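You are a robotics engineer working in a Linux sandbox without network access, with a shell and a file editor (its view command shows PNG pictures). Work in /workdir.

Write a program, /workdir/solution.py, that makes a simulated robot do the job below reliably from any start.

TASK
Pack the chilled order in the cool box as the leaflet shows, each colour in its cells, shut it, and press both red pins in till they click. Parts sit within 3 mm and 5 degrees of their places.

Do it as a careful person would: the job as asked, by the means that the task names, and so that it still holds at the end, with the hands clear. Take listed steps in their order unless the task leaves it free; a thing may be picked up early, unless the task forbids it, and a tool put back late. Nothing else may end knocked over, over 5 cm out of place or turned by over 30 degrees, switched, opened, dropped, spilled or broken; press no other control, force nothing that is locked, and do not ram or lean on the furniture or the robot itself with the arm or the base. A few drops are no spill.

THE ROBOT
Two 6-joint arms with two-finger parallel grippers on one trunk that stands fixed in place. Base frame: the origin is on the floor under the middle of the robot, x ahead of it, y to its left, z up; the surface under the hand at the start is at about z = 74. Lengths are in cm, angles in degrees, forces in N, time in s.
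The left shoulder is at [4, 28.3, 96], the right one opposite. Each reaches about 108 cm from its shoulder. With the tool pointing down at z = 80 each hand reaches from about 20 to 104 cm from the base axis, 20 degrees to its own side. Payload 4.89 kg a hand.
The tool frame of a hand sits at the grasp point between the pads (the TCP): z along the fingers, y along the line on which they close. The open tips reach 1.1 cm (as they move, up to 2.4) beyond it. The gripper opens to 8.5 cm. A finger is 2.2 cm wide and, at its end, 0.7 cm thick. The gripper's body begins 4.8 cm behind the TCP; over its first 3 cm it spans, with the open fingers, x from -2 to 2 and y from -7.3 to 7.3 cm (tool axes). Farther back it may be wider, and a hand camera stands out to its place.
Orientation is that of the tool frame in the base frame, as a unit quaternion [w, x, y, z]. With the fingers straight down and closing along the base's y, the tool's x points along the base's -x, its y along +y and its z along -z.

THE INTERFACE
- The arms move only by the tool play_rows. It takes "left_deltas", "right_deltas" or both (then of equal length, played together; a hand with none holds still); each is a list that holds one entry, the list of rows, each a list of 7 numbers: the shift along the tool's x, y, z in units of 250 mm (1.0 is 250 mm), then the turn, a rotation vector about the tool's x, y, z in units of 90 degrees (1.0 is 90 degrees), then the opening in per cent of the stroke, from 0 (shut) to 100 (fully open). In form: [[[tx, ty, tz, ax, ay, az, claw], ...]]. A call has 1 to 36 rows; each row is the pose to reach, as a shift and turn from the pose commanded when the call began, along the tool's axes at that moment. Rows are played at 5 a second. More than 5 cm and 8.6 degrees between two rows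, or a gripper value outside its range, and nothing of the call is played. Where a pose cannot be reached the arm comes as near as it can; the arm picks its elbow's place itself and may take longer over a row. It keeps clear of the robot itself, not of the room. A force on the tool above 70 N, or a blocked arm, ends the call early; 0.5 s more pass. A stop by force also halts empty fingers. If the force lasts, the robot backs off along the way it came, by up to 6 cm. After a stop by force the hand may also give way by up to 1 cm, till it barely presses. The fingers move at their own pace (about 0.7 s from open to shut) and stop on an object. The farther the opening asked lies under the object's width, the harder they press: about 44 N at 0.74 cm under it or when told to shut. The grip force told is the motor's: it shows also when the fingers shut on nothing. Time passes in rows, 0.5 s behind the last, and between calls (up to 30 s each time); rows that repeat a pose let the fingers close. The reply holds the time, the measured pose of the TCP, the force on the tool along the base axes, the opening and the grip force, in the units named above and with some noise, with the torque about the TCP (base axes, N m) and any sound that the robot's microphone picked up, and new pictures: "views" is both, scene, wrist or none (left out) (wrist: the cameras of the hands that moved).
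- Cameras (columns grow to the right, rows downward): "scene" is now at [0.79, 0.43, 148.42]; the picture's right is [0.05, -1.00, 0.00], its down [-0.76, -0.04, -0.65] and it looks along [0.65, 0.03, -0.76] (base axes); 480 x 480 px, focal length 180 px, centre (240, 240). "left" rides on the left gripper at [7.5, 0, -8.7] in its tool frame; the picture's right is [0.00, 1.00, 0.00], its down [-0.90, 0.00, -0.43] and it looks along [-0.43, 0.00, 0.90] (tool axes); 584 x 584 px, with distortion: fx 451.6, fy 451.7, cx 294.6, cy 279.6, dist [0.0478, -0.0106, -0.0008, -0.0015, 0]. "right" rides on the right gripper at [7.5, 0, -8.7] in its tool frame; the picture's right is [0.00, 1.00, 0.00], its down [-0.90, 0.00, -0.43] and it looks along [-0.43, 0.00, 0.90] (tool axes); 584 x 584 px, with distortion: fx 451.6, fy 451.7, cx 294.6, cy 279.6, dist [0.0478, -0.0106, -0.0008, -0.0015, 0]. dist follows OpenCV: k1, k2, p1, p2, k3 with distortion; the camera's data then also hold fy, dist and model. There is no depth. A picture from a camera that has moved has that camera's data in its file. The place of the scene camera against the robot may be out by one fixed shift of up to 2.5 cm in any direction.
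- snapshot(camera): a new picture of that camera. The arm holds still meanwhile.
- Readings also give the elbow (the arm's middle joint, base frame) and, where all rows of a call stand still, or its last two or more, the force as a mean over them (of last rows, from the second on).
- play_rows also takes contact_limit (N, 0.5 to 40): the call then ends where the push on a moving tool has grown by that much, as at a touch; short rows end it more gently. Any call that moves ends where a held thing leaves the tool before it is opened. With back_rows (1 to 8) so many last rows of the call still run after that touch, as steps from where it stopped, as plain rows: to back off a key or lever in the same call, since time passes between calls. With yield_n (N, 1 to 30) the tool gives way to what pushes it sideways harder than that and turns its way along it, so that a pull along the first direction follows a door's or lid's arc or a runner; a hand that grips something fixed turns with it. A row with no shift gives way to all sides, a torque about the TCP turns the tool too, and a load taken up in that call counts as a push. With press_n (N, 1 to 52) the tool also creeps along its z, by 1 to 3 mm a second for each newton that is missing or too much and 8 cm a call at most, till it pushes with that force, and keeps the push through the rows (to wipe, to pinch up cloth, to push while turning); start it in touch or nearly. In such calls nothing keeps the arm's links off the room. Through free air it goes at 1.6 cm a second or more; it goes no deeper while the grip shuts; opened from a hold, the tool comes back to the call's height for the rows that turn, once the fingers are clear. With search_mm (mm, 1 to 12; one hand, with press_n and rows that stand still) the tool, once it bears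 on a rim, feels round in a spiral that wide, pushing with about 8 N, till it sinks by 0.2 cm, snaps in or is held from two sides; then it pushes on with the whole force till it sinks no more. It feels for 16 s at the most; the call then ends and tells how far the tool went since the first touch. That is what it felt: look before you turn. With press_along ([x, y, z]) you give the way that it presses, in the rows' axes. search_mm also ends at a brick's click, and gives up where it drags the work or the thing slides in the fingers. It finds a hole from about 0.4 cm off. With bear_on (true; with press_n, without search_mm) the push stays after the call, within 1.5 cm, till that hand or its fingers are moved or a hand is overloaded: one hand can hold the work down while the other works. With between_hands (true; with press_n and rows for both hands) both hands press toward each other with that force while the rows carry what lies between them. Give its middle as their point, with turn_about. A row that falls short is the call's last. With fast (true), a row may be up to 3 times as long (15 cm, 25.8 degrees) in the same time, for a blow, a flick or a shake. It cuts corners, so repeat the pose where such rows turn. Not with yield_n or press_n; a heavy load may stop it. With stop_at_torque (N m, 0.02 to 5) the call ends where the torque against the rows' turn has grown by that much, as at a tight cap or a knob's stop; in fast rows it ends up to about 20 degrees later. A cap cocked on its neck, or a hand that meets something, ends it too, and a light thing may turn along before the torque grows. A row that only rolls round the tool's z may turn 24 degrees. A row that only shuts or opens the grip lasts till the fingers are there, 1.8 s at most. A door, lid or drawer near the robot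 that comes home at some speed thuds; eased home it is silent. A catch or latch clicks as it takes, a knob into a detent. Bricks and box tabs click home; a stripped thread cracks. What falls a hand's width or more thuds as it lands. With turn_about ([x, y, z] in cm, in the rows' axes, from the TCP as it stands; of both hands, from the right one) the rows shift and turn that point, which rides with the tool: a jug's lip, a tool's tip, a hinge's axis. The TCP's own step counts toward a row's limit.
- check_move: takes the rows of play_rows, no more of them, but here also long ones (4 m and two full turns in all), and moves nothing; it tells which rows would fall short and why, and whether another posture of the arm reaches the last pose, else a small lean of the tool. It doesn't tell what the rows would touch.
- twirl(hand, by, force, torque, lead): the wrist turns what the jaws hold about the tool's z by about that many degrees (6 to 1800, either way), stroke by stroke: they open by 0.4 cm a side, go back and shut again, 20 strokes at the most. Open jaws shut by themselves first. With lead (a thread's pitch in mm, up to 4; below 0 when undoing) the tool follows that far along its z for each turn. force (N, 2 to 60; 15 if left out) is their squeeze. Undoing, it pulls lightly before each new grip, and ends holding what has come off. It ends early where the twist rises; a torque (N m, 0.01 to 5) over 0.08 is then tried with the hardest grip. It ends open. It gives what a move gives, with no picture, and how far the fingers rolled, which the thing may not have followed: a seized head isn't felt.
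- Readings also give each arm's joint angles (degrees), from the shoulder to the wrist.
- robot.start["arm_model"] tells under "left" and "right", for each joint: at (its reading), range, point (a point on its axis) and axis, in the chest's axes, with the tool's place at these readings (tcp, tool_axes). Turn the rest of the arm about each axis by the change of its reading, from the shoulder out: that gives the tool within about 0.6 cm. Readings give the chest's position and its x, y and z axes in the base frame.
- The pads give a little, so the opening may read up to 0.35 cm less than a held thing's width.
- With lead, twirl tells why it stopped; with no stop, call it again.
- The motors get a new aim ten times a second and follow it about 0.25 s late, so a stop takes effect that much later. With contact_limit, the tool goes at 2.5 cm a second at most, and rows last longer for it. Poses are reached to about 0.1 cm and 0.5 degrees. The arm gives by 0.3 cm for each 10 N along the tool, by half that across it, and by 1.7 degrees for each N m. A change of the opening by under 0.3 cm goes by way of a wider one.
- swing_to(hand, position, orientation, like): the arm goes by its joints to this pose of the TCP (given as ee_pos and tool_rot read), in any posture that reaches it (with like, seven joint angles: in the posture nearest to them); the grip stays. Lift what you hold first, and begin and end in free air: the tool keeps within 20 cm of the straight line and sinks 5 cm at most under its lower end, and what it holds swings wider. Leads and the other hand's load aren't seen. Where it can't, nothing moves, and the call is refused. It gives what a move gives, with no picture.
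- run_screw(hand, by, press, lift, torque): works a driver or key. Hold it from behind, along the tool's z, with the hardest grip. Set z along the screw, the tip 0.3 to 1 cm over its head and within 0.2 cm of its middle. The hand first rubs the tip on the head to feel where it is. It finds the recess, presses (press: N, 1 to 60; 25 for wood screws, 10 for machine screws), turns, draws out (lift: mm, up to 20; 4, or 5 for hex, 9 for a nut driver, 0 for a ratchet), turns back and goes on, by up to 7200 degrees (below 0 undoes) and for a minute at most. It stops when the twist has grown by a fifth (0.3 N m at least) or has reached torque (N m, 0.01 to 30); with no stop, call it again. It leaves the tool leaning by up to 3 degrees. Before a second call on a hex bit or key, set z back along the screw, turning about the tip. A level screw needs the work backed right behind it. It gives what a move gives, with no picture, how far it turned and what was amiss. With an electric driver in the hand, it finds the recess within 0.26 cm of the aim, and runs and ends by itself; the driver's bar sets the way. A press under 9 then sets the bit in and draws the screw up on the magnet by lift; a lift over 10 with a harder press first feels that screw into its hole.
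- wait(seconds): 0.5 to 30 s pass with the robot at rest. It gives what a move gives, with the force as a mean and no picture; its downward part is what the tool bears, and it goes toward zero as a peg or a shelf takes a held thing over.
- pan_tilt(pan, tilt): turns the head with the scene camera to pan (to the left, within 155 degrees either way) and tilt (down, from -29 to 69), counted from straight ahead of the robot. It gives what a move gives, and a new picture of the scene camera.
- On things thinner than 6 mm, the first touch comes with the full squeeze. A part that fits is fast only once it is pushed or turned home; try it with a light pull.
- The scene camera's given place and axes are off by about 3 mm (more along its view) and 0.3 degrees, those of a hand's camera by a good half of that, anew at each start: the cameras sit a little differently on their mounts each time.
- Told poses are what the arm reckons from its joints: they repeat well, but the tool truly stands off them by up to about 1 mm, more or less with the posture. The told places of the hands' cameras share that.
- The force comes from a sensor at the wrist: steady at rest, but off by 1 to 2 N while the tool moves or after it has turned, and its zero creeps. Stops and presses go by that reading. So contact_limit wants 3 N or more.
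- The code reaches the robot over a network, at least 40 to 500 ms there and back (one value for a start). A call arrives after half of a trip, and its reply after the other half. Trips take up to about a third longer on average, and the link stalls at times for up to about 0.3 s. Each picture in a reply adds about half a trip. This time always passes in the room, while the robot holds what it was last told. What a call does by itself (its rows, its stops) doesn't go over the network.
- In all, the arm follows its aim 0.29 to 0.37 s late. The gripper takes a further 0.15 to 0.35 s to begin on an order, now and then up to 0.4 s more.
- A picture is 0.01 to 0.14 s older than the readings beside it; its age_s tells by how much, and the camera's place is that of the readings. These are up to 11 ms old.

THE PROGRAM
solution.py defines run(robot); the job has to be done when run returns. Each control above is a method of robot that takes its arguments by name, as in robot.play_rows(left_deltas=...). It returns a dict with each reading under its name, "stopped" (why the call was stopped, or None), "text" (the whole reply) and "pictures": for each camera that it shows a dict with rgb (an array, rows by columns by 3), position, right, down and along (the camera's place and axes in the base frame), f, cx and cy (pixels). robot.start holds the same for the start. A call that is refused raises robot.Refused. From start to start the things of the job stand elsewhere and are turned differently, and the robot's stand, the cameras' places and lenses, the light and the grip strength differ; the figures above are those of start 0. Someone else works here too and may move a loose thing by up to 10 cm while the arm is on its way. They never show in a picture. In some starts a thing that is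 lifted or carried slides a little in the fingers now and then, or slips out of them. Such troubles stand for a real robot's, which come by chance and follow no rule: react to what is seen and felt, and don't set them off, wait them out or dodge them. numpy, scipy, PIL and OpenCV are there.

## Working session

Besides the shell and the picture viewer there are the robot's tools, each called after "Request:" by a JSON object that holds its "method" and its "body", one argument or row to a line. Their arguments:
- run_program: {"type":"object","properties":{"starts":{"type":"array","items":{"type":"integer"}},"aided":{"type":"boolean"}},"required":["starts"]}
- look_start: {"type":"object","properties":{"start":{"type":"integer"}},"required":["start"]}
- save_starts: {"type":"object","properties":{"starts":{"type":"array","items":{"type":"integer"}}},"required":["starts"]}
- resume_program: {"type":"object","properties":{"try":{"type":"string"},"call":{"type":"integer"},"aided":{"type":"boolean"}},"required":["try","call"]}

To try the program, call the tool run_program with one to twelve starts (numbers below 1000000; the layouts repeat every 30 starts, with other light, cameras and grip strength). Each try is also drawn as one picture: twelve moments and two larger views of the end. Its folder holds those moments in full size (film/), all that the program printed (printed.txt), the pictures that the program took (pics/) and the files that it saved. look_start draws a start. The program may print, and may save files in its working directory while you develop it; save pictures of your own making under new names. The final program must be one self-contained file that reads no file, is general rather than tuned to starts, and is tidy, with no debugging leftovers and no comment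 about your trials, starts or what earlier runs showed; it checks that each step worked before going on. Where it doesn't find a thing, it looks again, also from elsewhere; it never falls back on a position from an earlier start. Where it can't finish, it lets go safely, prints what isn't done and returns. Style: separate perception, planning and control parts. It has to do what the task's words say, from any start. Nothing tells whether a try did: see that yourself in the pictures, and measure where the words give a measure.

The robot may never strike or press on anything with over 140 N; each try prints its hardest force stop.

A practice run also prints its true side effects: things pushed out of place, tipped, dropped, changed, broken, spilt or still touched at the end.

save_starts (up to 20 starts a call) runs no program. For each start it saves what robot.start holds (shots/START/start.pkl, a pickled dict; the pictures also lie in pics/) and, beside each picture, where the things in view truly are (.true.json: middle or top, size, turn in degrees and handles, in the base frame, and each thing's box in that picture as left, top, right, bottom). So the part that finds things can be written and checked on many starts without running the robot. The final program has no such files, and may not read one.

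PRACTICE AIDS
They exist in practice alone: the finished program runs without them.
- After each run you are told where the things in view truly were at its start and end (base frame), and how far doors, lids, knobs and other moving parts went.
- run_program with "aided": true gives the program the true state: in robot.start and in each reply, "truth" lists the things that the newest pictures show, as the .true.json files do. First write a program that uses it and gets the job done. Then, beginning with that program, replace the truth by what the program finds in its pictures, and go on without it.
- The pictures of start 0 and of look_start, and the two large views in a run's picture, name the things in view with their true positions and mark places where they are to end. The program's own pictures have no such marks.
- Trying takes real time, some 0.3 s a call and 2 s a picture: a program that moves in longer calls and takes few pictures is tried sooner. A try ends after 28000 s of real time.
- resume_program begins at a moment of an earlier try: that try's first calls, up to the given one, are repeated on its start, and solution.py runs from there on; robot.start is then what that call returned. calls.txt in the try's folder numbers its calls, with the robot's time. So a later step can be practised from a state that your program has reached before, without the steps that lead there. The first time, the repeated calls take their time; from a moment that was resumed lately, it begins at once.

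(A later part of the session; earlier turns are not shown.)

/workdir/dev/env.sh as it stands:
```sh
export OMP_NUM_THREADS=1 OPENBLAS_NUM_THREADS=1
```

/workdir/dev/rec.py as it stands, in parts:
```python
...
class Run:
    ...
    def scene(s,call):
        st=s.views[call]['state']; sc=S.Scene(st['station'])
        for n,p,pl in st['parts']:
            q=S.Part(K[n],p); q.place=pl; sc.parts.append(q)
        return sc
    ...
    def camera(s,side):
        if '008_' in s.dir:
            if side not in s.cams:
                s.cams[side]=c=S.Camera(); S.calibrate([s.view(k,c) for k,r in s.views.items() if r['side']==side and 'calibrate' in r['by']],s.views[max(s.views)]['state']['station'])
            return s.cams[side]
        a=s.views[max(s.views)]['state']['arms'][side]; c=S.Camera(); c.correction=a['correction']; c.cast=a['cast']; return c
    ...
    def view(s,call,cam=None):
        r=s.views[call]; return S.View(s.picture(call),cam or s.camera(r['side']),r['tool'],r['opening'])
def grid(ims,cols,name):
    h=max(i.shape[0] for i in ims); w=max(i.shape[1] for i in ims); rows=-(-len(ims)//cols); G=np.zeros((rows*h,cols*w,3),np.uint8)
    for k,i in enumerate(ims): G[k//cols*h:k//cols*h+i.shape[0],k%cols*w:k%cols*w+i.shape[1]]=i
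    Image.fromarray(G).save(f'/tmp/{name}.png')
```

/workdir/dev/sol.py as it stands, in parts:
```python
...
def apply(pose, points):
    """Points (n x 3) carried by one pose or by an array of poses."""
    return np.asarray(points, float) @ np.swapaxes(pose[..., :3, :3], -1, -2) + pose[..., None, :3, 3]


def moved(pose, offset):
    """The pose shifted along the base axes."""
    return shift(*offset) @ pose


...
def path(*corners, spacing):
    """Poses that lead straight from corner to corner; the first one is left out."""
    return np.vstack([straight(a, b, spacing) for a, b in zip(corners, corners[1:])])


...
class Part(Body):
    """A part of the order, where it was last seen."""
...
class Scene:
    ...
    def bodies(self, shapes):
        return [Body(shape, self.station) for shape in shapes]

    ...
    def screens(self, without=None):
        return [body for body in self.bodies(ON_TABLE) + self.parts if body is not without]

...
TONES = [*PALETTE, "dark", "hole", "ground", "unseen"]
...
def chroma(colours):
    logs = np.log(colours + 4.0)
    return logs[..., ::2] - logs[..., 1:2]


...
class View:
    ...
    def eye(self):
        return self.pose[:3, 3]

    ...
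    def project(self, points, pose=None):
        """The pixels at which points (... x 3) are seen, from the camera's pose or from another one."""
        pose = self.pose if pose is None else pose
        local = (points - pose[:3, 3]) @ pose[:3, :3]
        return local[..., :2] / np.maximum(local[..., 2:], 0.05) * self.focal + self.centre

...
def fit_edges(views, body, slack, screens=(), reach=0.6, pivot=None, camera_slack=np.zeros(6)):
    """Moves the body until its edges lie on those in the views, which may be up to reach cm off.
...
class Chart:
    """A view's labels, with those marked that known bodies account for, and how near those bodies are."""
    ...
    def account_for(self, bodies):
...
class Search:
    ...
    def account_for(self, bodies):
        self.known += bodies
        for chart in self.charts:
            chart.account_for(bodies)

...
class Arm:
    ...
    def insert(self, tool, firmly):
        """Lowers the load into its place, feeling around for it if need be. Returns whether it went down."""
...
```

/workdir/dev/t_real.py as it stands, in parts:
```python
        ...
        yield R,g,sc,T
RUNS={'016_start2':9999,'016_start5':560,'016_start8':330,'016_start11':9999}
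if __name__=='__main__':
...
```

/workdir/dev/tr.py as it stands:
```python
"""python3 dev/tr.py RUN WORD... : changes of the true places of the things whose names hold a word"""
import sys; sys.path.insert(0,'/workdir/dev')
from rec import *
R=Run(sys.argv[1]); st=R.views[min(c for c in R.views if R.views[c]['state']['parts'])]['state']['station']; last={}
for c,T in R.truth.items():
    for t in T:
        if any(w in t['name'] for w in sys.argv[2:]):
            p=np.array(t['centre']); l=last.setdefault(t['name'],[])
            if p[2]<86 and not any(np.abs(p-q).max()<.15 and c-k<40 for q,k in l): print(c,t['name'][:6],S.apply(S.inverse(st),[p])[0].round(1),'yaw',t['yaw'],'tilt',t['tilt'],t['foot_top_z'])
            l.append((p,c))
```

Request:
{"method": "run_program", "body": {
  "starts": [1,4,7,13],
  "aided": true
}}

```text
start 1: the program ran to its end; ended at 1601 s after 391 calls; force stops 0; side effects: none; picture: runs/017_start1/film.png
truly, at the start (base frame, cm): cool box lid middle [73.7, 32.3, 78.8], turned -179.0 degrees; ice block middle [67.4, -16.6, 79.7], turned -16.0 degrees; ice block middle [72.3, -40.0, 78.5], turned -68.0 degrees; ice block middle [92.2, -45.3, 75.0], turned -166.0 degrees; ice block middle [61.8, -32.1, 79.7], turned -90.0 degrees; brown grid strip middle [65.3, 15.5, 77.7], turned -90.0 degrees; yellow grid strip middle [65.3, -1.0, 77.7], turned -90.0 degrees; brown grid strip middle [60.3, 15.5, 77.7], turned -90.0 degrees; yellow grid strip middle [60.3, -1.0, 77.7], turned -90.0 degrees; carrot juice bottle middle [53.5, -8.9, 78.4], turned 106.0 degrees; kale juice bottle middle [79.1, -33.6, 79.6], turned -62.0 degrees; carrot juice bottle middle [71.4, -23.7, 79.6], turned -90.0 degrees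; beet juice bottle middle [92.8, -37.1, 78.4], turned 18.0 degrees; temperature logger middle [49.8, -31.5, 75.7], turned -91.0 degrees; beet juice bottle middle [54.2, -21.7, 78.4], turned 93.0 degrees; carrot juice bottle middle [98.0, -28.1, 75.8], turned 92.0 degrees
truly, at the end (base frame, cm): cool box lid middle [79.2, 7.1, 86.4], turned 90.0 degrees; ice block middle [67.4, -16.6, 79.7], turned -16.0 degrees; ice block middle [61.8, -32.1, 79.7], turned -90.0 degrees; brown grid strip middle [65.3, 15.5, 77.7], turned -90.0 degrees; yellow grid strip middle [65.3, -1.0, 77.7], turned -90.0 degrees; brown grid strip middle [60.3, 15.5, 77.7], turned -90.0 degrees; yellow grid strip middle [60.3, -1.0, 77.7], turned -90.0 degrees; carrot juice bottle middle [53.5, -8.9, 78.4], turned 106.0 degrees; carrot juice bottle middle [71.4, -23.7, 79.6], turned -90.0 degrees; beet juice bottle middle [92.8, -37.1, 78.4], turned 18.0 degrees; beet juice bottle middle [54.2, -21.7, 78.4], turned 93.0 degrees; carrot juice bottle middle [98.0, -28.1, 75.8], turned 92.0 degrees; kale juice bottle middle [69.1, -29.8, 79.6], turned -6.0 degrees; seal pin middle [79.3, -6.8, 83.5], turned 82.0 degrees; seal pin middle [79.2, 20.8, 83.6], turned 98.0 degrees
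Looking again, as it was let fall.
Looking again, as it was let fall.
Looking again, as it was let fall.
Looking again, as it was let fall.
Looking again, as it was let fall.
Looking again, as it was let fall.
Looking again, as it was let fall.
Looking again, as it was let fall.
Looking again, as it was let fall.
Looking again, as it was let fall.
Looking again, as it was let fall.
Looking again, as the left hand has no room.
The order is packed, the lid is on and both pins are home.

start 4: the program ran to its end; ended at 3685 s after 849 calls; force stops 0; side effects: none; picture: runs/017_start4/film.png
truly, at the start (base frame, cm): cool box lid middle [63.8, 38.9, 78.8], turned -28.0 degrees; ice block middle [66.8, -22.1, 79.7], turned -178.0 degrees; ice block middle [40.8, -20.8, 75.0], turned -40.0 degrees; ice block middle [48.4, -46.1, 78.5], turned 37.0 degrees; ice block middle [75.7, -37.0, 79.7], turned -137.0 degrees; brown grid strip middle [55.3, 10.5, 77.7], turned -90.0 degrees; yellow grid strip middle [55.3, -6.0, 77.7], turned -90.0 degrees; brown grid strip middle [50.3, 10.5, 77.7], turned -90.0 degrees; yellow grid strip middle [50.3, -6.0, 77.7], turned -90.0 degrees; carrot juice bottle middle [63.1, -37.5, 79.6], turned -174.0 degrees; kale juice bottle middle [61.0, -31.3, 79.6], turned 20.0 degrees; carrot juice bottle middle [46.5, -38.3, 79.6], turned -12.0 degrees; beet juice bottle middle [39.4, -30.2, 75.8], turned -88.0 degrees; temperature logger middle [84.1, -30.2, 78.3], turned 168.0 degrees; beet juice bottle middle [58.5, -22.8, 79.6], turned 117.0 degrees; carrot juice bottle middle [83.4, -38.4, 78.4], turned 13.0 degrees
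truly, at the end (base frame, cm): cool box lid middle [69.4, 2.0, 86.4], turned 90.0 degrees; ice block middle [66.8, -22.1, 79.7], turned -178.0 degrees; ice block middle [48.4, -46.1, 78.5], turned 37.0 degrees; brown grid strip middle [55.3, 10.5, 77.7], turned -90.0 degrees; yellow grid strip middle [55.3, -6.0, 77.7], turned -90.0 degrees; brown grid strip middle [50.3, 10.5, 77.7], turned -90.0 degrees; yellow grid strip middle [50.3, -6.0, 77.7], turned -90.0 degrees; carrot juice bottle middle [63.1, -37.5, 79.6], turned -174.0 degrees; kale juice bottle middle [61.0, -31.3, 79.6], turned 20.0 degrees; carrot juice bottle middle [46.5, -38.3, 79.6], turned -12.0 degrees; beet juice bottle middle [39.4, -30.2, 75.8], turned -88.0 degrees; temperature logger middle [81.9, -16.9, 80.0], turned -170.0 degrees; beet juice bottle middle [58.5, -22.8, 79.6], turned 117.0 degrees; carrot juice bottle middle [83.4, -38.4, 78.4], turned 13.0 degrees; seal pin middle [69.4, 15.8, 83.5], turned 83.0 degrees; seal pin middle [69.4, -11.8, 83.5], turned -163.0 degrees
Looking again, as it was let fall.
Looking again, as it was let fall.
Looking again, as it was let fall.
Looking again, as the ice block is not where it was.
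Looking again, as it was let fall.
Looking again, as the temperature logger is not where it was.
Looking again, as the temperature logger is not to be found.
Looking again, as the temperature logger is not to be found.
Looking again, as the temperature logger is not to be found.
Looking again, as the temperature logger is not to be found.
Looking again, as the temperature logger is not to be found.
Looking again, as the temperature logger is not to be found.
Looking again, as the temperature logger is not to be found.
Looking again, as the temperature logger is not to be found.
Looking again, as the temperature logger is not to be found.
Looking again, as the temperature logger is not to be found.
Looking again, as the temperature logger is not to be found.
GIVEUP temperature logger the temperature logger is not to be found
Looking again, as it was let fall.
Looking again, as it was let fall.
Looking again, as it was let fall.
Looking again, as it was let fall.
Looking again, as it was let fall.
Looking again, as it was let fall.
The order is packed, the lid is on and both pins are home.

start 7: the program ran to its end; ended at 2165 s after 545 calls; force stops 0; side effects: none; picture: runs/017_start7/film.png
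truly, at the start (base frame, cm): cool box lid middle [59.0, 43.6, 78.8], turned -158.0 degrees; ice block middle [41.0, -1.2, 75.0], turned -180.0 degrees; ice block middle [40.0, 17.3, 75.0], turned 23.0 degrees; ice block middle [41.3, -8.1, 78.5], turned 113.0 degrees; ice block middle [57.0, -5.8, 79.7], turned -89.0 degrees; brown grid strip middle [55.3, 20.5, 77.7], turned -90.0 degrees; yellow grid strip middle [55.3, 4.0, 77.7], turned -90.0 degrees; brown grid strip middle [50.3, 20.5, 77.7], turned -90.0 degrees; yellow grid strip middle [50.3, 4.0, 77.7], turned -90.0 degrees; carrot juice bottle middle [38.9, -21.5, 75.8], turned -87.0 degrees; kale juice bottle middle [82.8, -15.3, 78.4], turned -14.0 degrees; carrot juice bottle middle [73.0, -36.4, 78.4], turned 9.0 degrees; beet juice bottle middle [51.4, -30.7, 79.6], turned -62.0 degrees; temperature logger middle [73.1, -20.4, 79.5], turned 42.0 degrees; beet juice bottle middle [76.9, -14.2, 79.6], turned -83.0 degrees; carrot juice bottle middle [60.9, -34.5, 78.4], turned -15.0 degrees
truly, at the end (base frame, cm): cool box lid middle [69.2, 12.0, 86.4], turned -90.0 degrees; ice block middle [41.3, -8.1, 78.5], turned 113.0 degrees; ice block middle [57.0, -5.8, 79.7], turned -89.0 degrees; brown grid strip middle [55.3, 20.5, 77.7], turned -90.0 degrees; yellow grid strip middle [55.3, 4.0, 77.7], turned -90.0 degrees; brown grid strip middle [50.3, 20.5, 77.7], turned -90.0 degrees; yellow grid strip middle [50.3, 4.0, 77.7], turned -90.0 degrees; carrot juice bottle middle [38.9, -21.5, 75.8], turned -87.0 degrees; beet juice bottle middle [51.4, -30.7, 79.6], turned -62.0 degrees; beet juice bottle middle [76.9, -14.2, 79.6], turned -83.0 degrees; carrot juice bottle middle [60.9, -34.5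, 78.4], turned -15.0 degrees; kale juice bottle middle [76.6, -27.3, 79.6], turned 161.0 degrees; carrot juice bottle middle [64.8, -17.7, 79.6], turned -104.0 degrees; seal pin middle [64.6, -1.3, 77.1], turned -8.0 degrees; seal pin middle [69.2, 25.8, 83.5], turned -46.0 degrees
Looking again, as it was let fall.
Looking again, as it was let fall.
Looking again, as the ice block slipped out of the fingers.
Looking again, as it was let fall.
Looking again, as it was let fall.
Looking again, as it was let fall.
Looking again, as it was let fall.
Looking again, as it was let fall.
Looking again, as it was let fall.
Looking again, as it was let fall.
Looking again, as it was let fall.
Looking again, as the pin does not sit right.
Looking again, as no hand can get at the pin.
Looking again, as no hand can get at the pin.
Looking again, as no hand can get at the pin.
Looking again, as no hand can get at the pin.
Looking again, as no hand can get at the pin.
Looking again, as no hand can get at the pin.
Looking again, as no hand can get at the pin.
GIVEUP pin no hand can get at the pin
Giving up, as no hand can get at a pin. Not done: 1 x pin to press.

start 13: the program ran to its end; ended at 1373 s after 357 calls; force stops 0; side effects: cb bottle green1 was dropped, not set down; cb bottle orange6 was dropped, not set down; cb ice0 was dropped, not set down; picture: runs/017_start13/film.png
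truly, at the start (base frame, cm): cool box lid middle [77.4, 30.2, 78.8], turned 94.0 degrees; ice block middle [78.5, -49.2, 78.5], turned 81.0 degrees; ice block middle [68.7, -50.0, 78.5], turned -93.0 degrees; ice block middle [52.6, -37.0, 78.5], turned 53.0 degrees; ice block middle [87.5, -50.6, 78.5], turned -80.0 degrees; brown grid strip middle [65.3, 5.5, 77.7], turned -90.0 degrees; yellow grid strip middle [65.3, -11.0, 77.7], turned -90.0 degrees; brown grid strip middle [60.3, 5.5, 77.7], turned -90.0 degrees; yellow grid strip middle [60.3, -11.0, 77.7], turned -90.0 degrees; carrot juice bottle middle [82.8, -44.0, 79.6], turned -79.0 degrees; kale juice bottle middle [82.8, -31.1, 79.6], turned -32.0 degrees; carrot juice bottle middle [50.3, -14.2, 75.8], turned 92.0 degrees; beet juice bottle middle [94.4, -31.3, 78.4], turned -152.0 degrees; temperature logger middle [62.3, -51.0, 78.3], turned -17.0 degrees; beet juice bottle middle [53.1, -44.4, 78.4], turned 25.0 degrees; carrot juice bottle middle [87.6, -37.5, 79.6], turned -101.0 degrees
truly, at the end (base frame, cm): cool box lid middle [79.4, -3.0, 86.4], turned 90.0 degrees; ice block middle [52.6, -37.0, 78.5], turned 53.0 degrees; ice block middle [87.5, -50.6, 78.5], turned -80.0 degrees; brown grid strip middle [65.3, 5.5, 77.7], turned -90.0 degrees; yellow grid strip middle [65.3, -11.0, 77.7], turned -90.0 degrees; brown grid strip middle [60.3, 5.5, 77.7], turned -90.0 degrees; yellow grid strip middle [60.3, -11.0, 77.7], turned -90.0 degrees; carrot juice bottle middle [82.8, -44.0, 79.6], turned -79.0 degrees; carrot juice bottle middle [50.3, -14.2, 75.8], turned 92.0 degrees; beet juice bottle middle [94.4, -31.3, 78.4], turned -152.0 degrees; beet juice bottle middle [53.1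, -44.4, 78.4], turned 25.0 degrees; kale juice bottle middle [65.8, -28.2, 79.6], turned 162.0 degrees; carrot juice bottle middle [97.8, -45.3, 75.8], turned -91.0 degrees; seal pin middle [79.3, -16.8, 83.5], turned 179.0 degrees; seal pin middle [79.4, 10.8, 83.5], turned 105.0 degrees
Looking again, as it was let fall.
Looking again, as it was let fall.
Looking again, as it was let fall.
Looking again, as it was let fall.
Looking again, as it was let fall.
Looking again, as it was let fall.
Looking again, as it was let fall.
Looking again, as it was let fall.
Looking again, as it was let fall.
Looking again, as it was let fall.
Looking again, as it was let fall.
The order is packed, the lid is on and both pins are home.
```

```bash
cd /workdir; . dev/env.sh; grep -v '   \.' runs/017_start4/log.txt | grep -n 'temperature\|DROP\|update ' | cut -c1-200 | sed -n 1,40p; python3 dev/tr.py 017_start4 logger
```

```text
1:[24 80] update 21 views 69.2s missing [] gone [] new []
6:[29 124] DROP ice block [  6.82 -32.37  86.45]
9:[37 149] update 5 views 1.1s missing [] gone [] new [('ice block', array([  6.63, -32.54,  79.77]), 0)]
27:[63 244] DROP ice block [-23.39  -8.12  89.  ]
32:[71 270] update 5 views 1.3s missing [] gone [('pin', array([-28.89,   0.31,  76.05]))] new [('ice block', array([-30.22,  -2.12,  75.06]), 90), ('pin', array([-24.6 ,   7.81,  75.03]), 90)]
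41:[86 329] DROP ice block [-31.49  17.06  84.92]
45:[93 353] update 5 views 0.8s missing [] gone [] new [('ice block', array([-31.31,  25.42,  75.03]), 90)]
56:[111 436] update 5 views 1.0s missing [] gone [] new [('ice block', array([-29.06,  -3.05,  75.04]), 90)]
70:[133 520] pick temperature logger right at[ 14.84 -32.21  78.34] tilt0 grip0 slant0/0 -> 0 [ 0.   0.  76.8]
74:[138 534] DROP temperature logger [ 10.3  -17.78  86.43]
78:[145 558] update 5 views 3.4s missing [] gone [] new [('temperature logger', array([ 12.64, -18.92,  80.05]), 32)]
79:[145 558] pick temperature logger right at[ 12.64 -18.92  80.05] tilt32 grip0 slant10/30 -> 0 [-0.   0.  76.8]
81:[146 567] TROUBLE pick the temperature logger is not where it was
83:[151 586] update 5 views 1.6s missing ['temperature logger'] gone [] new []
84:[159 610] update 13 views 12.8s missing ['temperature logger'] gone [] new []
85:[168 647] update 21 views 14.9s missing ['temperature logger'] gone [] new []
86:[177 688] update 29 views 22.4s missing ['temperature logger'] gone [] new []
87:[186 736] update 37 views 30.1s missing ['temperature logger'] gone [] new []
88:[186 736] TROUBLE next_move the temperature logger is not to be found
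91:[191 781] update 5 views 4.5s missing ['temperature logger'] gone [] new []
92:[200 811] update 13 views 10.9s missing ['temperature logger'] gone [] new []
93:[209 845] update 21 views 11.6s missing ['temperature logger'] gone [] new []
94:[218 880] update 29 views 19.3s missing ['temperature logger'] gone [] new []
95:[227 922] update 37 views 19.4s missing ['temperature logger'] gone [] new []
96:[227 922] TROUBLE next_move the temperature logger is not to be found
99:[232 955] update 5 views 3.9s missing ['temperature logger'] gone [] new []
100:[241 991] update 13 views 11.9s missing ['temperature logger'] gone [] new []
101:[250 1026] update 21 views 15.0s missing ['temperature logger'] gone [] new []
102:[259 1066] update 29 views 21.6s missing ['temperature logger'] gone [] new []
103:[268 1112] update 37 views 19.3s missing ['temperature logger'] gone [] new []
104:[268 1112] TROUBLE next_move the temperature logger is not to be found
107:[273 1146] update 5 views 7.6s missing ['temperature logger'] gone [] new []
108:[282 1180] update 13 views 17.3s missing ['temperature logger'] gone [] new []
109:[291 1222] update 21 views 16.8s missing ['temperature logger'] gone [] new []
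110:[300 1264] update 29 views 18.2s missing ['temperature logger'] gone [] new []
111:[309 1305] update 37 views 18.9s missing ['temperature logger'] gone [] new []
112:[309 1305] TROUBLE next_move the temperature logger is not to be found
115:[314 1337] update 5 views 2.1s missing ['temperature logger'] gone [] new []
116:[323 1366] update 13 views 9.7s missing ['temperature logger'] gone [] new []
117:[332 1398] update 21 views 18.6s missing ['temperature logger'] gone [] new []
2 temper [ 14.8 -32.2  78.3] yaw 168.0 tilt 0 [74.0, 82.6]
141 temper [ 12.6 -18.9  80.1] yaw -169.0 tilt 32 [75.2, 85.0]
```

```bash
cd /workdir; . dev/env.sh; grep -v '   \.' runs/017_start7/log.txt | awk '/DROP pin/{f=1} f' | cut -c1-190 | head -70; python3 dev/tr.py 017_start7 pin
```

```text
[384 1428] DROP pin [ 0.07 13.82 87.64]
[387 1445] TROUBLE place it was let fall
[387 1445] recover [ 0.86 15.32 92.49]
[392 1460]    update_station q0.74 d(-0.07 -0.06 0.00|0.0 0.0 0.3)
[392 1460] update 5 views 2.0s missing [] gone [] new [('pin', array([-0.94, 13.17, 85.34]), 40)]
[392 1460] pick pin left at[-0.94 13.17 85.34] tilt40 slant27 roll-27 SNATCH w2.0+0.0 d1.1 False
[393 1472]    measure_part q1.00 d(0.02 0.10 -0.04|0.2 -0.8 -0.2)
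[394 1473]    measure_part q1.00 d(0.05 0.02 -0.06|0.1 -0.2 -0.1)
[397 1480] let_go 
[402 1496] recover [ -5.49 -38.08  78.71]
[407 1513] update 5 views 0.5s missing [] gone [] new [('pin', array([ -3.68, -37.91,  76.21]), 90)]
[407 1513] pick pin left at[ -3.68 -37.91  76.21] tilt90 grip1 slant8/8 -> None [-25.95 -12.26  75.  ]
[408 1525]    measure_part q0.98 d(0.02 0.03 -0.00|-0.1 -0.0 0.0)
[409 1529]    measure_part q0.93 d(-0.00 -0.00 -0.03|-0.2 -0.1 0.1)
[412 1539] place w1.95
[413 1543]    load foot [ 0.18 -0.17  0.06] angle 3.2
[417 1556] pick pin left at[-27.38 -10.86  75.  ] tilt90 grip2 slant38/52 -> 1 [ 0.   13.8  82.55]
[418 1562]    measure_part q0.83 d(0.05 0.05 -0.02|-0.1 -0.1 -0.3)
[419 1566]    measure_part q0.88 d(0.01 -0.02 -0.01|-0.1 -0.1 0.1)
[422 1577] place w1.95
[423 1583]    load foot [-0.05 -0.05 -0.13] angle 2.1
[423 1583]    measure_landmark q1.00 d(-0.28 0.11 -0.00|0.0 0.0 -0.0)
[424 1585] insert to [69.18 27.4  87.5 ] from [69.21 27.43 91.58]
[427 1592]    is_seated q0.96 d(-0.25 0.04 -0.11|-0.7 -1.8 -0.1)
[427 1592] pick pin left at[-14.   -31.45  76.2 ] tilt90 slant0 roll0 SNATCH w0.8+0.0 d0.6 False
[428 1604]    measure_part q0.99 d(0.16 0.01 0.00|-0.1 -0.1 2.2)
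[429 1608]    measure_part q0.92 d(0.00 0.01 -0.01|-0.2 -0.1 0.3)
[432 1618] let_go 
[438 1638] recover [ -3.83 -37.76  88.78]
[443 1655] update 5 views 0.5s missing [] gone [] new [('pin', array([ -4.6 , -38.94,  76.2 ]), 90)]
[443 1655] pick pin right at[ -4.6  -38.94  76.2 ] tilt90 grip1 slant0/0 -> None [ -8.95 -29.46  76.2 ]
[445 1670]    measure_part q0.98 d(-0.02 -0.02 0.00|0.1 -0.0 0.0)
[446 1674]    measure_part q0.94 d(-0.01 0.02 0.01|0.2 -0.0 -0.0)
[449 1684] place w1.95
[450 1688]    load foot [ 0.12 -0.01  0.1 ] angle 1.1
[454 1700] pick pin right at[-10.95 -29.48  76.2 ] tilt90 grip2 slant38/52 -> 0 [  0.   -13.8   82.55]
[455 1706]    measure_part q0.96 d(-0.05 -0.03 -0.02|-0.0 -0.1 -0.5)
[456 1711]    measure_part q0.92 d(0.01 -0.00 0.00|0.0 -0.1 0.0)
[459 1721] place w1.92
[459 1721] DROP pin [ -4.88 -28.45  93.27]
[461 1726] TROUBLE place it was let fall
[461 1726] recover [ -8.68 -27.44  96.48]
[466 1745]    update_station q0.75 d(0.03 0.06 0.00|0.0 0.0 0.7)
[466 1745] update 5 views 2.3s missing [] gone [] new [('pin', array([-12.3 , -20.86,  76.  ]), 76)]
[466 1745] pick pin left at[-12.3  -20.86  76.  ] tilt76 grip2 slant9/22 -> None [-27.36 -12.86  75.  ]
[468 1762]    measure_part q0.97 d(0.06 0.05 -0.00|0.6 0.4 -0.0)
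[469 1766]    measure_part q0.94 d(0.03 -0.01 -0.04|-1.3 -1.0 -0.1)
[472 1776] place w1.95
[473 1782]    load foot [-0.02 -0.05 -0.15] angle 0.3
[477 1795] pick pin left at[-27.38 -10.86  75.  ] tilt90 grip2 slant37/53 -> 0 [  0.   -13.8   82.55]
[478 1800]    measure_part q0.91 d(-0.16 -0.04 0.00|-0.0 0.0 -0.0)
[479 1805]    measure_part q0.85 d(-0.01 0.02 -0.01|-0.1 0.0 0.3)
[482 1816] place w1.95
[483 1820]    load foot [-0.07 -0.12 -0.01] angle 3.8
[483 1820]    measure_landmark q1.00 d(0.06 0.11 0.03|0.0 0.0 0.0)
[484 1821] insert to [68.77 -3.49 87.25] from [68.77 -3.5  91.35]
[487 1829]    is_seated q0.52 d(0.03 -0.05 0.18|-0.1 -0.7 0.0)
[487 1829] TROUBLE place the pin does not sit right
[487 1829] recover [ -0.48 -15.39  91.38]
[492 1846]    update_station q0.72 d(0.00 0.07 0.00|0.0 0.0 0.7)
[492 1846] update 5 views 0.4s missing [] gone [] new []
[492 1846]    is_seated q0.90 d(0.08 0.06 0.53|0.0 0.6 -0.0)
[492 1846] pick pin left at[  0.   -13.8   84.55] tilt0 slant0 roll-0 SNATCH w2.0+0.0 d1.1 False
[493 1859]    measure_part q0.90 d(0.10 -0.23 0.04|0.0 0.0 -0.5)
[494 1861]    measure_part q0.91 d(0.02 0.04 0.05|0.0 0.0 0.4)
[497 1867] let_go 
[499 1872] recover [  0.17 -23.79  94.02]
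[504 1890] update 5 views 2.9s missing [] gone [] new [('pin', array([ -4.57, -13.32,  77.22]), 127)]
[504 1890] TROUBLE next_move no hand can get at the pin
[504 1890] recover [ -4.57 -13.32  77.22]
```

```bash
cd /workdir; . dev/env.sh; cat dev/viz.py; grep -E '^\[(49[3-9]) ' runs/017_start7/log.txt | cut -c1-200; grep -E '^\[(14[56]) ' runs/017_start4/log.txt | cut -c1-200; grep DROP runs/017_start13/log.txt; grep -c thud runs/017_start13/log.txt; cat > /tmp/t.py <<'E'
import sys; sys.path.insert(0,'/workdir/dev')
from rec import *
import cv2
ims=[]
def crop(R,c,pt,h=130):
    v=R.view(c); u=v.project(np.array(pt)).astype(int); im=np.pad(v.image.astype(np.uint8),((200,200),(200,200),(0,0))); u=np.clip(u,-60,640)+200
    return cv2.resize(im[u[1]-h:u[1]+h,u[0]-h:u[0]+h],(300,300),interpolation=cv2.INTER_CUBIC)
R=Run('017_start4'); st=R.scene(146).station
for c in (142,144,146,149): ims.append(crop(R,c,S.apply(st,[(12.6,-18.9,80)])[0],110))
R=Run('017_start7'); st=R.scene(487).station
for c in (487,489,491): ims.append(crop(R,c,S.apply(st,[(0,-13.8,85)])[0],80))
ims.append(crop(R,503,S.apply(st,[(-4.6,-13.3,77)])[0],90))
grid(ims,4,'x')
E
python3 /tmp/t.py
```

```text
import sys; sys.path.insert(0,'/workdir/dev')
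import numpy as np, cv2, sol as S
from geo import save
np.set_printoptions(precision=2,suppress=True,linewidth=170)
def overlay(v,bodies,screens=(),sc=1,crop=None,mask=True,gamma=.7):
    im=(255*(v.image.clip(0,255)/255.)**gamma).astype(np.uint8)
    if sc!=1: im=cv2.resize(im,None,fx=sc,fy=sc,interpolation=cv2.INTER_CUBIC if sc>1 else cv2.INTER_AREA)
    if mask:
        cs,_=cv2.findContours(v.clear,cv2.RETR_LIST,cv2.CHAIN_APPROX_SIMPLE); cv2.drawContours(im,[((c+.5)*sc).astype(np.int32) for c in cs],-1,(0,255,255),1)
    U=[]
    for b in bodies:
        p,_,_=S.visible_edges(v,b,[s for s in screens if s is not b]); uv=v.project(S.apply(b.pose,p)); U.append(uv)
        for u,w in (uv+.5)*sc-.5: cv2.circle(im,(int(round(u)),int(round(w))),1 if sc>1.4 else 0,(255,0,255),-1)
    if crop:
        c=v.project(bodies[0].middle)*sc; im=cv2.getRectSubPix(im,(crop,crop),(float(c[0]),float(c[1])))
    return im[::-1,::-1].copy() if v.tool is not None else im
COL=dict(white=(255,255,255),mat=(30,40,110),wood=(220,190,140),brown=(130,80,30),ice=(0,170,255),yellow=(230,230,0),orange=(255,120,0),red=(255,0,0),green=(0,170,0),purple=(170,0,170),dark=(0,0,0),hole=(0,0,0),unseen=(110,110,110))
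def lab(l,sc=1): 
    im=np.array([COL[t] for t in S.TONES],np.uint8)[l][::-1,::-1]
    return cv2.resize(im,None,fx=sc,fy=sc,interpolation=cv2.INTER_NEAREST)
[493 1859]    measure_part q0.90 d(0.10 -0.23 0.04|0.0 0.0 -0.5)
[494 1861]    . l 3 {'contact_limit': 11.0} [69.38 -2.02 90.82] F [-0.3  0.3  0.1] M [-0.07 -0.05  0.01] w 2.64 0.1 
[494 1861]    measure_part q0.91 d(0.02 0.04 0.05|0.0 0.0 0.4)
[495 1863]    . l 7 {'contact_limit': 5.0} [69.26 -2.09 87.81] F [0.2 0.  0.6] M [0.02 0.02 0.02] w 2.64 0.1 
[497 1867] let_go 
[499 1872]    . l 30 {} [ 69.28 -11.83  94.02] F [-1.4  1.6  1. ] M [-0.17 -0.1  -0.04] w 0.0 27.0 stopped in row 13 (left hand): the held thing left the tool; the commanded pose is now the measured o
[499 1872] recover [  0.17 -23.79  94.02]
[145 558]    update_station q0.78 d(0.02 0.00 0.00|0.0 0.0 -0.3)
[145 558] update 5 views 3.4s missing [] gone [] new [('temperature logger', array([ 12.64, -18.92,  80.05]), 32)]
[145 558] pick temperature logger right at[ 12.64 -18.92  80.05] tilt32 grip0 slant10/30 -> 0 [-0.   0.  76.8]
[146 567]    measure_part q0.79 d(-0.00 -0.03 0.02|0.9 -0.3 1.2)
[146 567] TROUBLE pick the temperature logger is not where it was
[146 567] recover [ 14.26 -20.55  89.5 ]
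[29 115] DROP ice block [  4.38 -18.31  86.97]
[62 244] DROP ice block [-31.87 -22.51  86.8 ]
[84 326] DROP ice block [-29.97   1.56  84.96]
[108 406] DROP temperature logger [ -1.59 -24.37  88.  ]
[131 481] DROP kale juice [  3.24 -26.4   91.03]
[154 558] DROP carrot juice [  6.85 -27.89  90.27]
[178 636] DROP lid [ 1.98 10.52 87.53]
[226 863] DROP lid [-1.48  0.73 87.73]
[268 1014] DROP pin [-20.11  12.49  91.27]
[280 1055] DROP pin [-10.07 -36.82  85.16]
[316 1207] DROP pin [-5.45 12.87 91.53]
9
```

View /tmp/x.png

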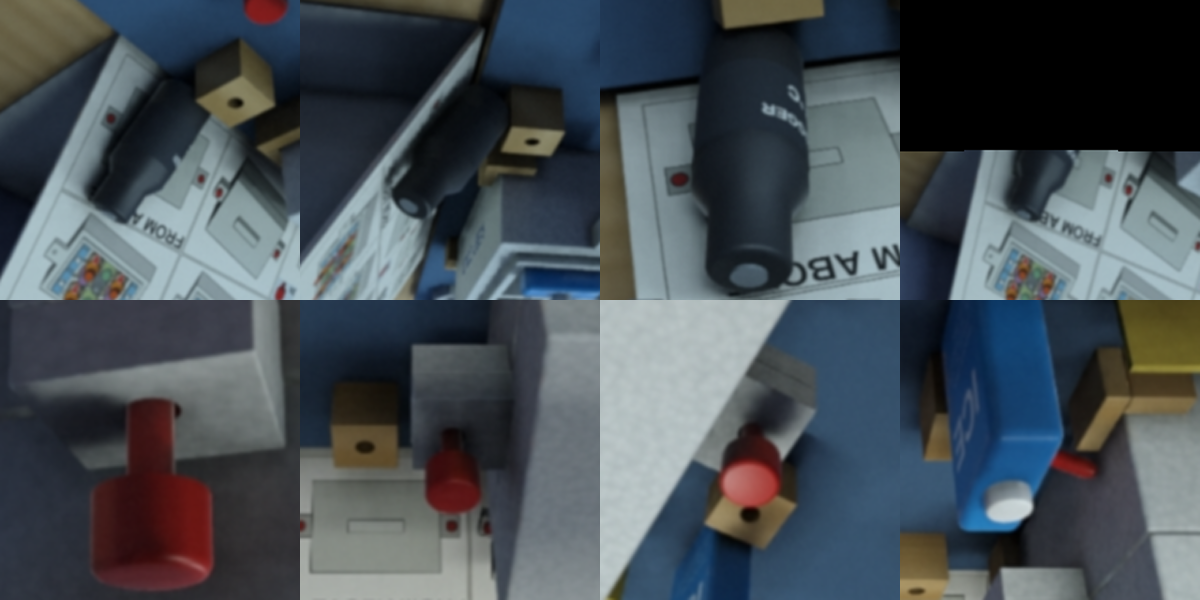

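```bash
cd /workdir; . dev/env.sh; grep -E '^\[(48[3-7]|42[4-7]) ' runs/017_start7/log.txt | cut -c1-200; cat > /tmp/t.py <<'E'
import sys; sys.path.insert(0,'/workdir/dev')
from rec import *
R=Run('017_start7'); 
for calls in ((487,),(488,489,490,491,492),(493,),(494,)):
    sc=R.scene(487); V=[R.view(c) for c in calls if c in R.views]; pin=[p for p in sc.parts if p.kind is S.PIN and not p.packed][0]
    for dz in (0,.3,.6):
        b=S.Part(S.PIN,S.moved(pin.pose,dz*S.UP)); pose,q=S.fit_edges(V,b,(0.3,0.3,0.3,3,3,3),sc.screens(pin),.5); print(calls,dz,'q%.2f'%q,S.Part(S.PIN,pose).middle-pin.middle,round(S.Part(S.PIN,pose).tilt,1))
print([ (t['name'],t['centre']) for c in (487,492,493,494) for t in R.truth.get(c,[]) if 'pin' in t['name'] or 'lid' in t['name']])
print('pin middle',pin.middle)
# how many pixels are dark in front of the box / stand / fittings in ordinary views
for run in ('017_start4','017_start7','017_start1','017_start13','016_start5','016_start2'):
    R=Run(run); cs=sorted(R.views); sc=R.scene(cs[30]); out=[]
    for c in cs[:45:3]:
        v=R.view(c); row=[]
        for sh in ([S.BOX],[S.LEAFLET_STAND],S.FITTINGS):
            ch=S.Chart(sc,v); ch.account_for(sc.bodies(sh)); m=np.uint8(ch.labels==S.TONES.index('dark')+len(S.TONES))
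            row.append(cv2.distanceTransform(m,cv2.DIST_L2,3).max()*(v.eye[2]-78)/v.focal[0])
        out.append(row)
    print(run,'thickest dark patch (cm) box/stand/fittings: max',np.max(out,0),'median',np.median(out,0))
E
python3 /tmp/t.py
```

```text
[424 1585]    . l 3 {'contact_limit': 11.0} [69.21 27.43 91.58] F [ 0.1 -0.5  0.1] M [ 0.07  0.02 -0.02] w 1.92 37.9 
[424 1585] insert to [69.18 27.4  87.5 ] from [69.21 27.43 91.58]
[425 1589]    . l 21 {'contact_limit': 5.0} [69.19 27.36 87.47] F [ 0.4  0.1 -0.3] M [ 0.01 -0.03  0.02] w 1.92 37.5 stopped in row 20 (left hand): TOUCH
[427 1592]    is_seated q0.96 d(-0.25 0.04 -0.11|-0.7 -1.8 -0.1)
[427 1592] pick pin left at[-14.   -31.45  76.2 ] tilt90 slant0 roll0 SNATCH w0.8+0.0 d0.6 False
[483 1820]    load foot [-0.07 -0.12 -0.01] angle 3.8
[483 1820]    measure_landmark q1.00 d(0.06 0.11 0.03|0.0 0.0 0.0)
[484 1821]    . l 3 {'contact_limit': 11.0} [68.77 -3.5  91.35] F [-0.2  0.1 -0.7] M [ 0.08 -0.06 -0.03] w 1.95 38.2 
[484 1821] insert to [68.77 -3.49 87.25] from [68.77 -3.5  91.35]
[485 1826]    . l 22 {'contact_limit': 5.0} [68.8  -3.46 87.74] F [-0.2 -0.2 -2.9] M [-0.05  0.03  0.01] w 1.95 37.6 stopped in row 19 (left hand): TOUCH
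[487 1829]    is_seated q0.52 d(0.03 -0.05 0.18|-0.1 -0.7 0.0)
[487 1829] TROUBLE place the pin does not sit right
[487 1829] recover [ -0.48 -15.39  91.38]
(487,) 0 q0.52 [ 0.03 -0.05  0.18] 0.7
(487,) 0.3 q0.90 [0.06 0.17 0.56] 0.9
(487,) 0.6 q0.95 [ 0.04 -0.03  0.62] 1.0
(488, 489, 490, 491, 492) 0 q0.91 [0.08 0.06 0.53] 0.6
(488, 489, 490, 491, 492) 0.3 q0.92 [0.08 0.06 0.54] 0.6
(488, 489, 490, 491, 492) 0.6 q0.91 [0.09 0.06 0.54] 0.5
(493,) 0 q0.94 [ 0.11 -0.1   0.24] 0.7
(493,) 0.3 q0.97 [ 0.13 -0.06  0.32] 0.5
(493,) 0.6 q0.97 [ 0.13 -0.02  0.41] 0.7
(494,) 0 q0.94 [ 0.14 -0.08  0.24] 0.6
(494,) 0.3 q0.94 [ 0.15 -0.05  0.31] 0.4
(494,) 0.6 q0.97 [ 0.15 -0.02  0.38] 0.4
[('cool box lid', [69.2, 12.1, 86.4]), ('cool box lid', [69.2, 12.1, 86.4]), ('cool box lid', [69.2, 12.1, 86.4]), ('cool box lid', [69.2, 12.1, 86.4])]
pin middle [69.2  -1.84 84.55]
017_start4 thickest dark patch (cm) box/stand/fittings: max [1.86 2.74 0.78] median [0.47 0.24 0.48]
017_start7 thickest dark patch (cm) box/stand/fittings: max [1.99 1.12 0.9 ] median [0.46 0.19 0.25]
017_start1 thickest dark patch (cm) box/stand/fittings: max [2.2  1.5  0.83] median [0.16 0.2  0.26]
017_start13 thickest dark patch (cm) box/stand/fittings: max [2.32 2.06 0.81] median [0.71 0.16 0.25]
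016_start5 thickest dark patch (cm) box/stand/fittings: max [2.   1.11 0.77] median [0.51 0.23 0.26]
016_start2 thickest dark patch (cm) box/stand/fittings: max [2.13 1.5  0.86] median [0.47 0.35 0.27]
```

```bash
cd /workdir; . dev/env.sh; cat > /tmp/t.py <<'E'
import sys; sys.path.insert(0,'/workdir/dev')
from rec import *
np.set_printoptions(precision=0)
for run in ('017_start4','017_start7','017_start1','017_start13','016_start5','016_start2','016_start8','016_start11'):
  R=Run(run); cs=sorted(R.views); sc=R.scene(cs[23]); L=[p for p in sc.parts if p.kind is S.LOGGER]
  for side in S.SIDES:
    A=[];B=[];C=[]
    for c in cs[:22]:
        if R.views[c]['side']!=side: continue
        v=R.view(c); ch=S.Chart(sc,v); ch.account_for(sc.bodies([S.BOX])+sc.parts)
        er=lambda m:(cv2.erode(np.uint8(m),np.ones((7,7)))>0)&(v.clear>0)
        A.append(v.image[er(ch.expected==S.TONES.index('dark'))]); B.append(v.image[er(ch.expected==S.TONES.index('white'))])
    A=np.vstack(A);B=np.vstack(B); D=B[B[:,1]<50]
    print(run,side[0],'logger G 10/50/75/90',np.percentile(A[:,1],[10,50,75,90]) if len(A) else None,'box G 1/3/10/50/90',np.percentile(B[:,1],[1,3,10,50,90]), 'chroma x100 logger',100*np.median(S.chroma(A)-v.camera.cast,0) if len(A) else None,'dark box',100*np.median(S.chroma(D)-v.camera.cast,0) if len(D) else None)
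E
python3 /tmp/t.py
```

```text
017_start4 l logger G 10/50/75/90 [20. 28. 30. 35.] box G 1/3/10/50/90 [ 12.  23.  52. 165. 203.] chroma x100 logger [-4. 11.] dark box [-6.  5.]
017_start4 r logger G 10/50/75/90 [18. 26. 31. 39.] box G 1/3/10/50/90 [ 11.  21.  43. 137. 177.] chroma x100 logger [-7. 12.] dark box [-8.  7.]
017_start7 l logger G 10/50/75/90 [14. 25. 31. 34.] box G 1/3/10/50/90 [ 12.  23.  51. 162. 194.] chroma x100 logger [-6. 13.] dark box [-3.  4.]
017_start7 r logger G 10/50/75/90 [17. 26. 33. 45.] box G 1/3/10/50/90 [  9.  18.  39. 136. 180.] chroma x100 logger [-4. 10.] dark box [-4.  3.]
017_start1 l logger G 10/50/75/90 [10. 23. 34. 49.] box G 1/3/10/50/90 [ 10.  20.  44. 148. 177.] chroma x100 logger [6. 0.] dark box [-2.  4.]
017_start1 r logger G 10/50/75/90 [18. 30. 40. 46.] box G 1/3/10/50/90 [  9.  18.  37. 123. 162.] chroma x100 logger [-1.  6.] dark box [-2.  4.]
017_start13 l logger G 10/50/75/90 None box G 1/3/10/50/90 [  9.  18.  43. 144. 180.] chroma x100 logger None dark box [-2.  4.]
017_start13 r logger G 10/50/75/90 [15. 23. 27. 34.] box G 1/3/10/50/90 [ 10.  19.  37. 126. 167.] chroma x100 logger [-3.  9.] dark box [-3.  3.]
016_start5 l logger G 10/50/75/90 [13. 24. 31. 41.] box G 1/3/10/50/90 [ 11.  22.  49. 162. 198.] chroma x100 logger [-1.  7.] dark box [-4.  4.]
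016_start5 r logger G 10/50/75/90 [15. 28. 35. 64.] box G 1/3/10/50/90 [ 11.  20.  40. 131. 174.] chroma x100 logger [3. 3.] dark box [-4.  3.]
016_start2 l logger G 10/50/75/90 [ 7. 13. 16. 18.] box G 1/3/10/50/90 [ 11.  20.  43. 146. 189.] chroma x100 logger [-10.  18.] dark box [-5.  7.]
016_start2 r logger G 10/50/75/90 [12. 23. 32. 51.] box G 1/3/10/50/90 [ 10.  19.  38. 127. 166.] chroma x100 logger [-3. 10.] dark box [-5.  5.]
016_start8 l logger G 10/50/75/90 None box G 1/3/10/50/90 [ 10.  19.  43. 147. 177.] chroma x100 logger None dark box [-4.  5.]
016_start8 r logger G 10/50/75/90 [16. 23. 29. 45.] box G 1/3/10/50/90 [  8.  19.  35. 105. 148.] chroma x100 logger [-3.  9.] dark box [-3.  3.]
016_start11 l logger G 10/50/75/90 [13. 25. 35. 51.] box G 1/3/10/50/90 [ 11.  21.  48. 158. 198.] chroma x100 logger [1. 5.] dark box [-4.  6.]
016_start11 r logger G 10/50/75/90 [14. 26. 33. 50.] box G 1/3/10/50/90 [ 12.  21.  47. 152. 203.] chroma x100 logger [3. 1.] dark box [-4.  6.]
```

```bash
cd /workdir; . dev/env.sh; grep -E 'DROP|heard|pick |insert|TOUCH|update [0-9]|is_seated' runs/017_start13/log.txt | sed -n 1,62p | sed 's/stopped in row//; s/M \[[^]]*\]//; s/{.contact_limit.: \([0-9.]*\)}/L\1/; s/array//g' | cut -c1-150
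```

```text
[24 90] update 21 views 9.1s missing [] gone [] new []
[24 90] pick ice block right at[ -0.79 -46.17  78.51] tilt0 grip0 slant0/0 -> 2 [ 3.23 -8.3  76.8 ]
[29 115] DROP ice block [  4.38 -18.31  86.97]
[31 124] {'stopped': None, 't': 123.8, 'heard': 'thud'}
[31 124]    . r 4 {} [ 83.68 -21.26  96.19] F [ 0.2 -0.5 -0.7]  w 3.61 0.0  heard: thud
[36 144] update 5 views 3.2s missing [] gone [] new [('ice block', ([ -1.67, -18.04,  78.49]), 84)]
[36 144] pick ice block right at[-10.59 -46.97  78.51] tilt0 grip0 slant0/0 -> 2 [ 3.23 -8.3  76.8 ]
[43 172] insert to [ 82.49 -11.21  86.12] from [ 82.54 -11.26  94.36]
[45 181]    . r 19 L5.0 [ 82.56 -11.24  86.1 ] F [ 0.  -0.1  0.6]  w 2.09 31.1  19 (right hand): TOUCH
[47 186]    is_seated q0.98 d(0.00 0.00 0.04|0.2 -0.6 0.2)
[47 186] pick ice block right at[ -1.67 -18.04  78.49] tilt84 grip0 slant32/52 -> None [-34.22 -23.28  74.  ]
[55 223]    . r 22 L5.0 [ 46.53 -26.12  82.71] F [-0.1  0.3  0.5]  w 2.09 31.0  16 (right hand): TOUCH
[57 228] pick ice block right at[-34.22 -23.28  78.53] tilt0 grip0 slant0/0 -> 3 [-3.23 -8.3  76.8 ]
[62 244] DROP ice block [-31.87 -22.51  86.8 ]
[64 247]    . r 4 {} [ 47.49 -25.48  96.01] F [-0.1  0.1 -0.2]  w 3.63 0.0  heard: thud
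[69 262] update 5 views 3.2s missing [] gone [] new [('ice block', ([-25.51, -21.61,  77.58]), 79)]
[69 262] pick ice block right at[-25.51 -21.61  77.58] tilt79 grip0 slant34/45 -> None [-30.12   1.55  74.  ]
[77 305]    . r 21 L5.0 [47.93 -1.29 82.75] F [0.3 0.  0.8]  w 2.09 31.2  16 (right hand): TOUCH
[79 310] pick ice block left at[-30.12   1.55  78.53] tilt0 grip0 slant7/7 -> 3 [-3.23 -8.3  76.8 ]
[84 326] DROP ice block [-29.97   1.56  84.96]
[86 331]    . l 4 {} [49.45 -1.36 94.15] F [ 0.4 -0.4  0. ]  w 3.63 0.2  heard: thud
[86 331] TROUBLE pick it was let fall
[91 346] update 5 views 0.9s missing [] gone [] new [('ice block', ([-30.1 ,   1.62,  78.53]), 0)]
[91 346] pick ice block right at[-30.1    1.62  78.53] tilt0 grip0 slant23/23 -> 3 [-3.23 -8.3  76.8 ]
[99 375] insert to [ 75.38 -11.24  85.91] from [ 75.35 -11.23  94.06]
[101 384]    . r 19 L5.0 [ 75.41 -11.18  86.25] F [0.4 0.3 0.5]  w 2.11 30.9  17 (right hand): TOUCH
[103 389]    is_seated q0.88 d(0.06 0.02 0.01|-0.2 -0.6 0.3)
[103 389] pick temperature logger right at[-16.97 -47.98  78.28] tilt0 grip0 slant7/8 -> 0 [ 0.   0.  76.8]
[108 406] DROP temperature logger [ -1.59 -24.37  88.  ]
[110 415]    . r 4 {} [ 77.53 -27.31  97.35] F [ 0.4 -0.8 -0.3]  w 3.92 0.0  heard: thud
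[115 432] update 5 views 0.8s missing [] gone [] new [('temperature logger', ([ -1.69, -24.36,  79.5 ]), 0)]
[115 432] pick temperature logger right at[ -1.69 -24.36  79.5 ] tilt0 grip0 slant0/0 -> 0 [ 0.   0.  76.8]
[122 453] insert to [79.3  -2.88 86.19] from [79.34 -2.92 94.35]
[124 462]    . r 19 L5.0 [79.31 -2.89 86.32] F [-0.2  0.1  1. ]  w 2.35 30.5  17 (right hand): TOUCH
[126 467]    is_seated q0.94 d(-0.01 0.02 0.11|0.0 0.2 -0.0)
[126 467] pick kale juice right at[  3.49 -28.1   79.59] tilt0 grip0 slant0/0 -> 1 [-4.2  0.  76.8]
[131 481] DROP kale juice [  3.24 -26.4   91.03]
[133 486]    . r 4 {} [ 82.64 -29.37 100.55] F [ 0.  -0.1 -0.3]  w 3.87 0.1  heard: thud
[138 506] update 5 views 0.8s missing [] gone [] new [('kale juice', ([  3.43, -26.85,  79.59]), 0)]
[138 506] pick kale juice right at[  3.43 -26.85  79.59] tilt0 grip0 slant0/0 -> 1 [-4.2  0.  76.8]
[145 529] insert to [75.09 -2.92 86.31] from [75.12 -2.93 94.57]
[147 538]    . r 19 L5.0 [75.04 -2.94 86.47] F [-0.2 -0.1  0.8]  w 2.35 30.8  18 (right hand): TOUCH
[149 543]    is_seated q0.95 d(0.05 0.01 0.16|-0.0 -0.3 0.0)
[149 543] pick carrot juice right at[  8.28 -34.48  79.61] tilt0 grip0 slant0/0 -> 3 [-4.2 -4.2 76.8]
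[154 558] DROP carrot juice [  6.85 -27.89  90.27]
[156 564]    . r 4 {} [ 86.17 -30.85  99.76] F [ 0.2 -0.4  0.2]  w 3.87 0.1  heard: thud
[161 581] update 5 views 0.7s missing [] gone [] new [('carrot juice', ([  6.95, -27.86,  79.64]), 0)]
[161 581] pick carrot juice right at[  6.95 -27.86  79.64] tilt0 grip0 slant0/0 -> 3 [-4.2 -4.2 76.8]
[168 602] insert to [75.09 -7.1  86.35] from [75.1  -7.06 94.55]
[170 611]    . r 19 L5.0 [75.06 -7.1  86.46] F [ 0.2 -0.1  0.6]  w 2.35 30.7  17 (right hand): TOUCH
[172 616]    is_seated q0.90 d(0.05 0.02 0.23|0.4 -1.4 0.0)
[172 616] pick lid left at[-1.91 33.17 78.77] tilt0 grip0 slant0/0 -> 0 [ 0.   0.  82.8]
[178 636] DROP lid [ 1.98 10.52 87.53]
[185 659] update 5 views 26.0s missing ['lid'] gone [] new []
[194 712] update 13 views 23.4s missing ['lid'] gone [] new []
[203 763] update 21 views 17.2s missing [] gone [] new [('lid', ([ 2.72, 11.44, 84.64]), 26)]
[203 763] pick lid left at[ 2.72 11.44 84.64] tilt26 slant25 roll-15 SNATCH w2.3+0.0 d1.0 False
[212 813]    . l 25 L5.0 [43.81  1.47 82.51] F [-0.4  0.1  0.5]  w 2.4 31.1  10 (left hand): TOUCH
[220 841] update 5 views 1.0s missing [] gone [] new [('lid', ([-35.48,   4.4 ,  77.59]), 0)]
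[220 841] pick lid right at[-35.48   4.4   77.59] tilt0 grip0 slant0/0 -> 0 [ 0.   0.  82.8]
[226 863] DROP lid [-1.48  0.73 87.73]
[234 890] update 5 views 4.6s missing [] gone [] new [('lid', ([-2.23,  1.02, 87.54]), 8)]
```

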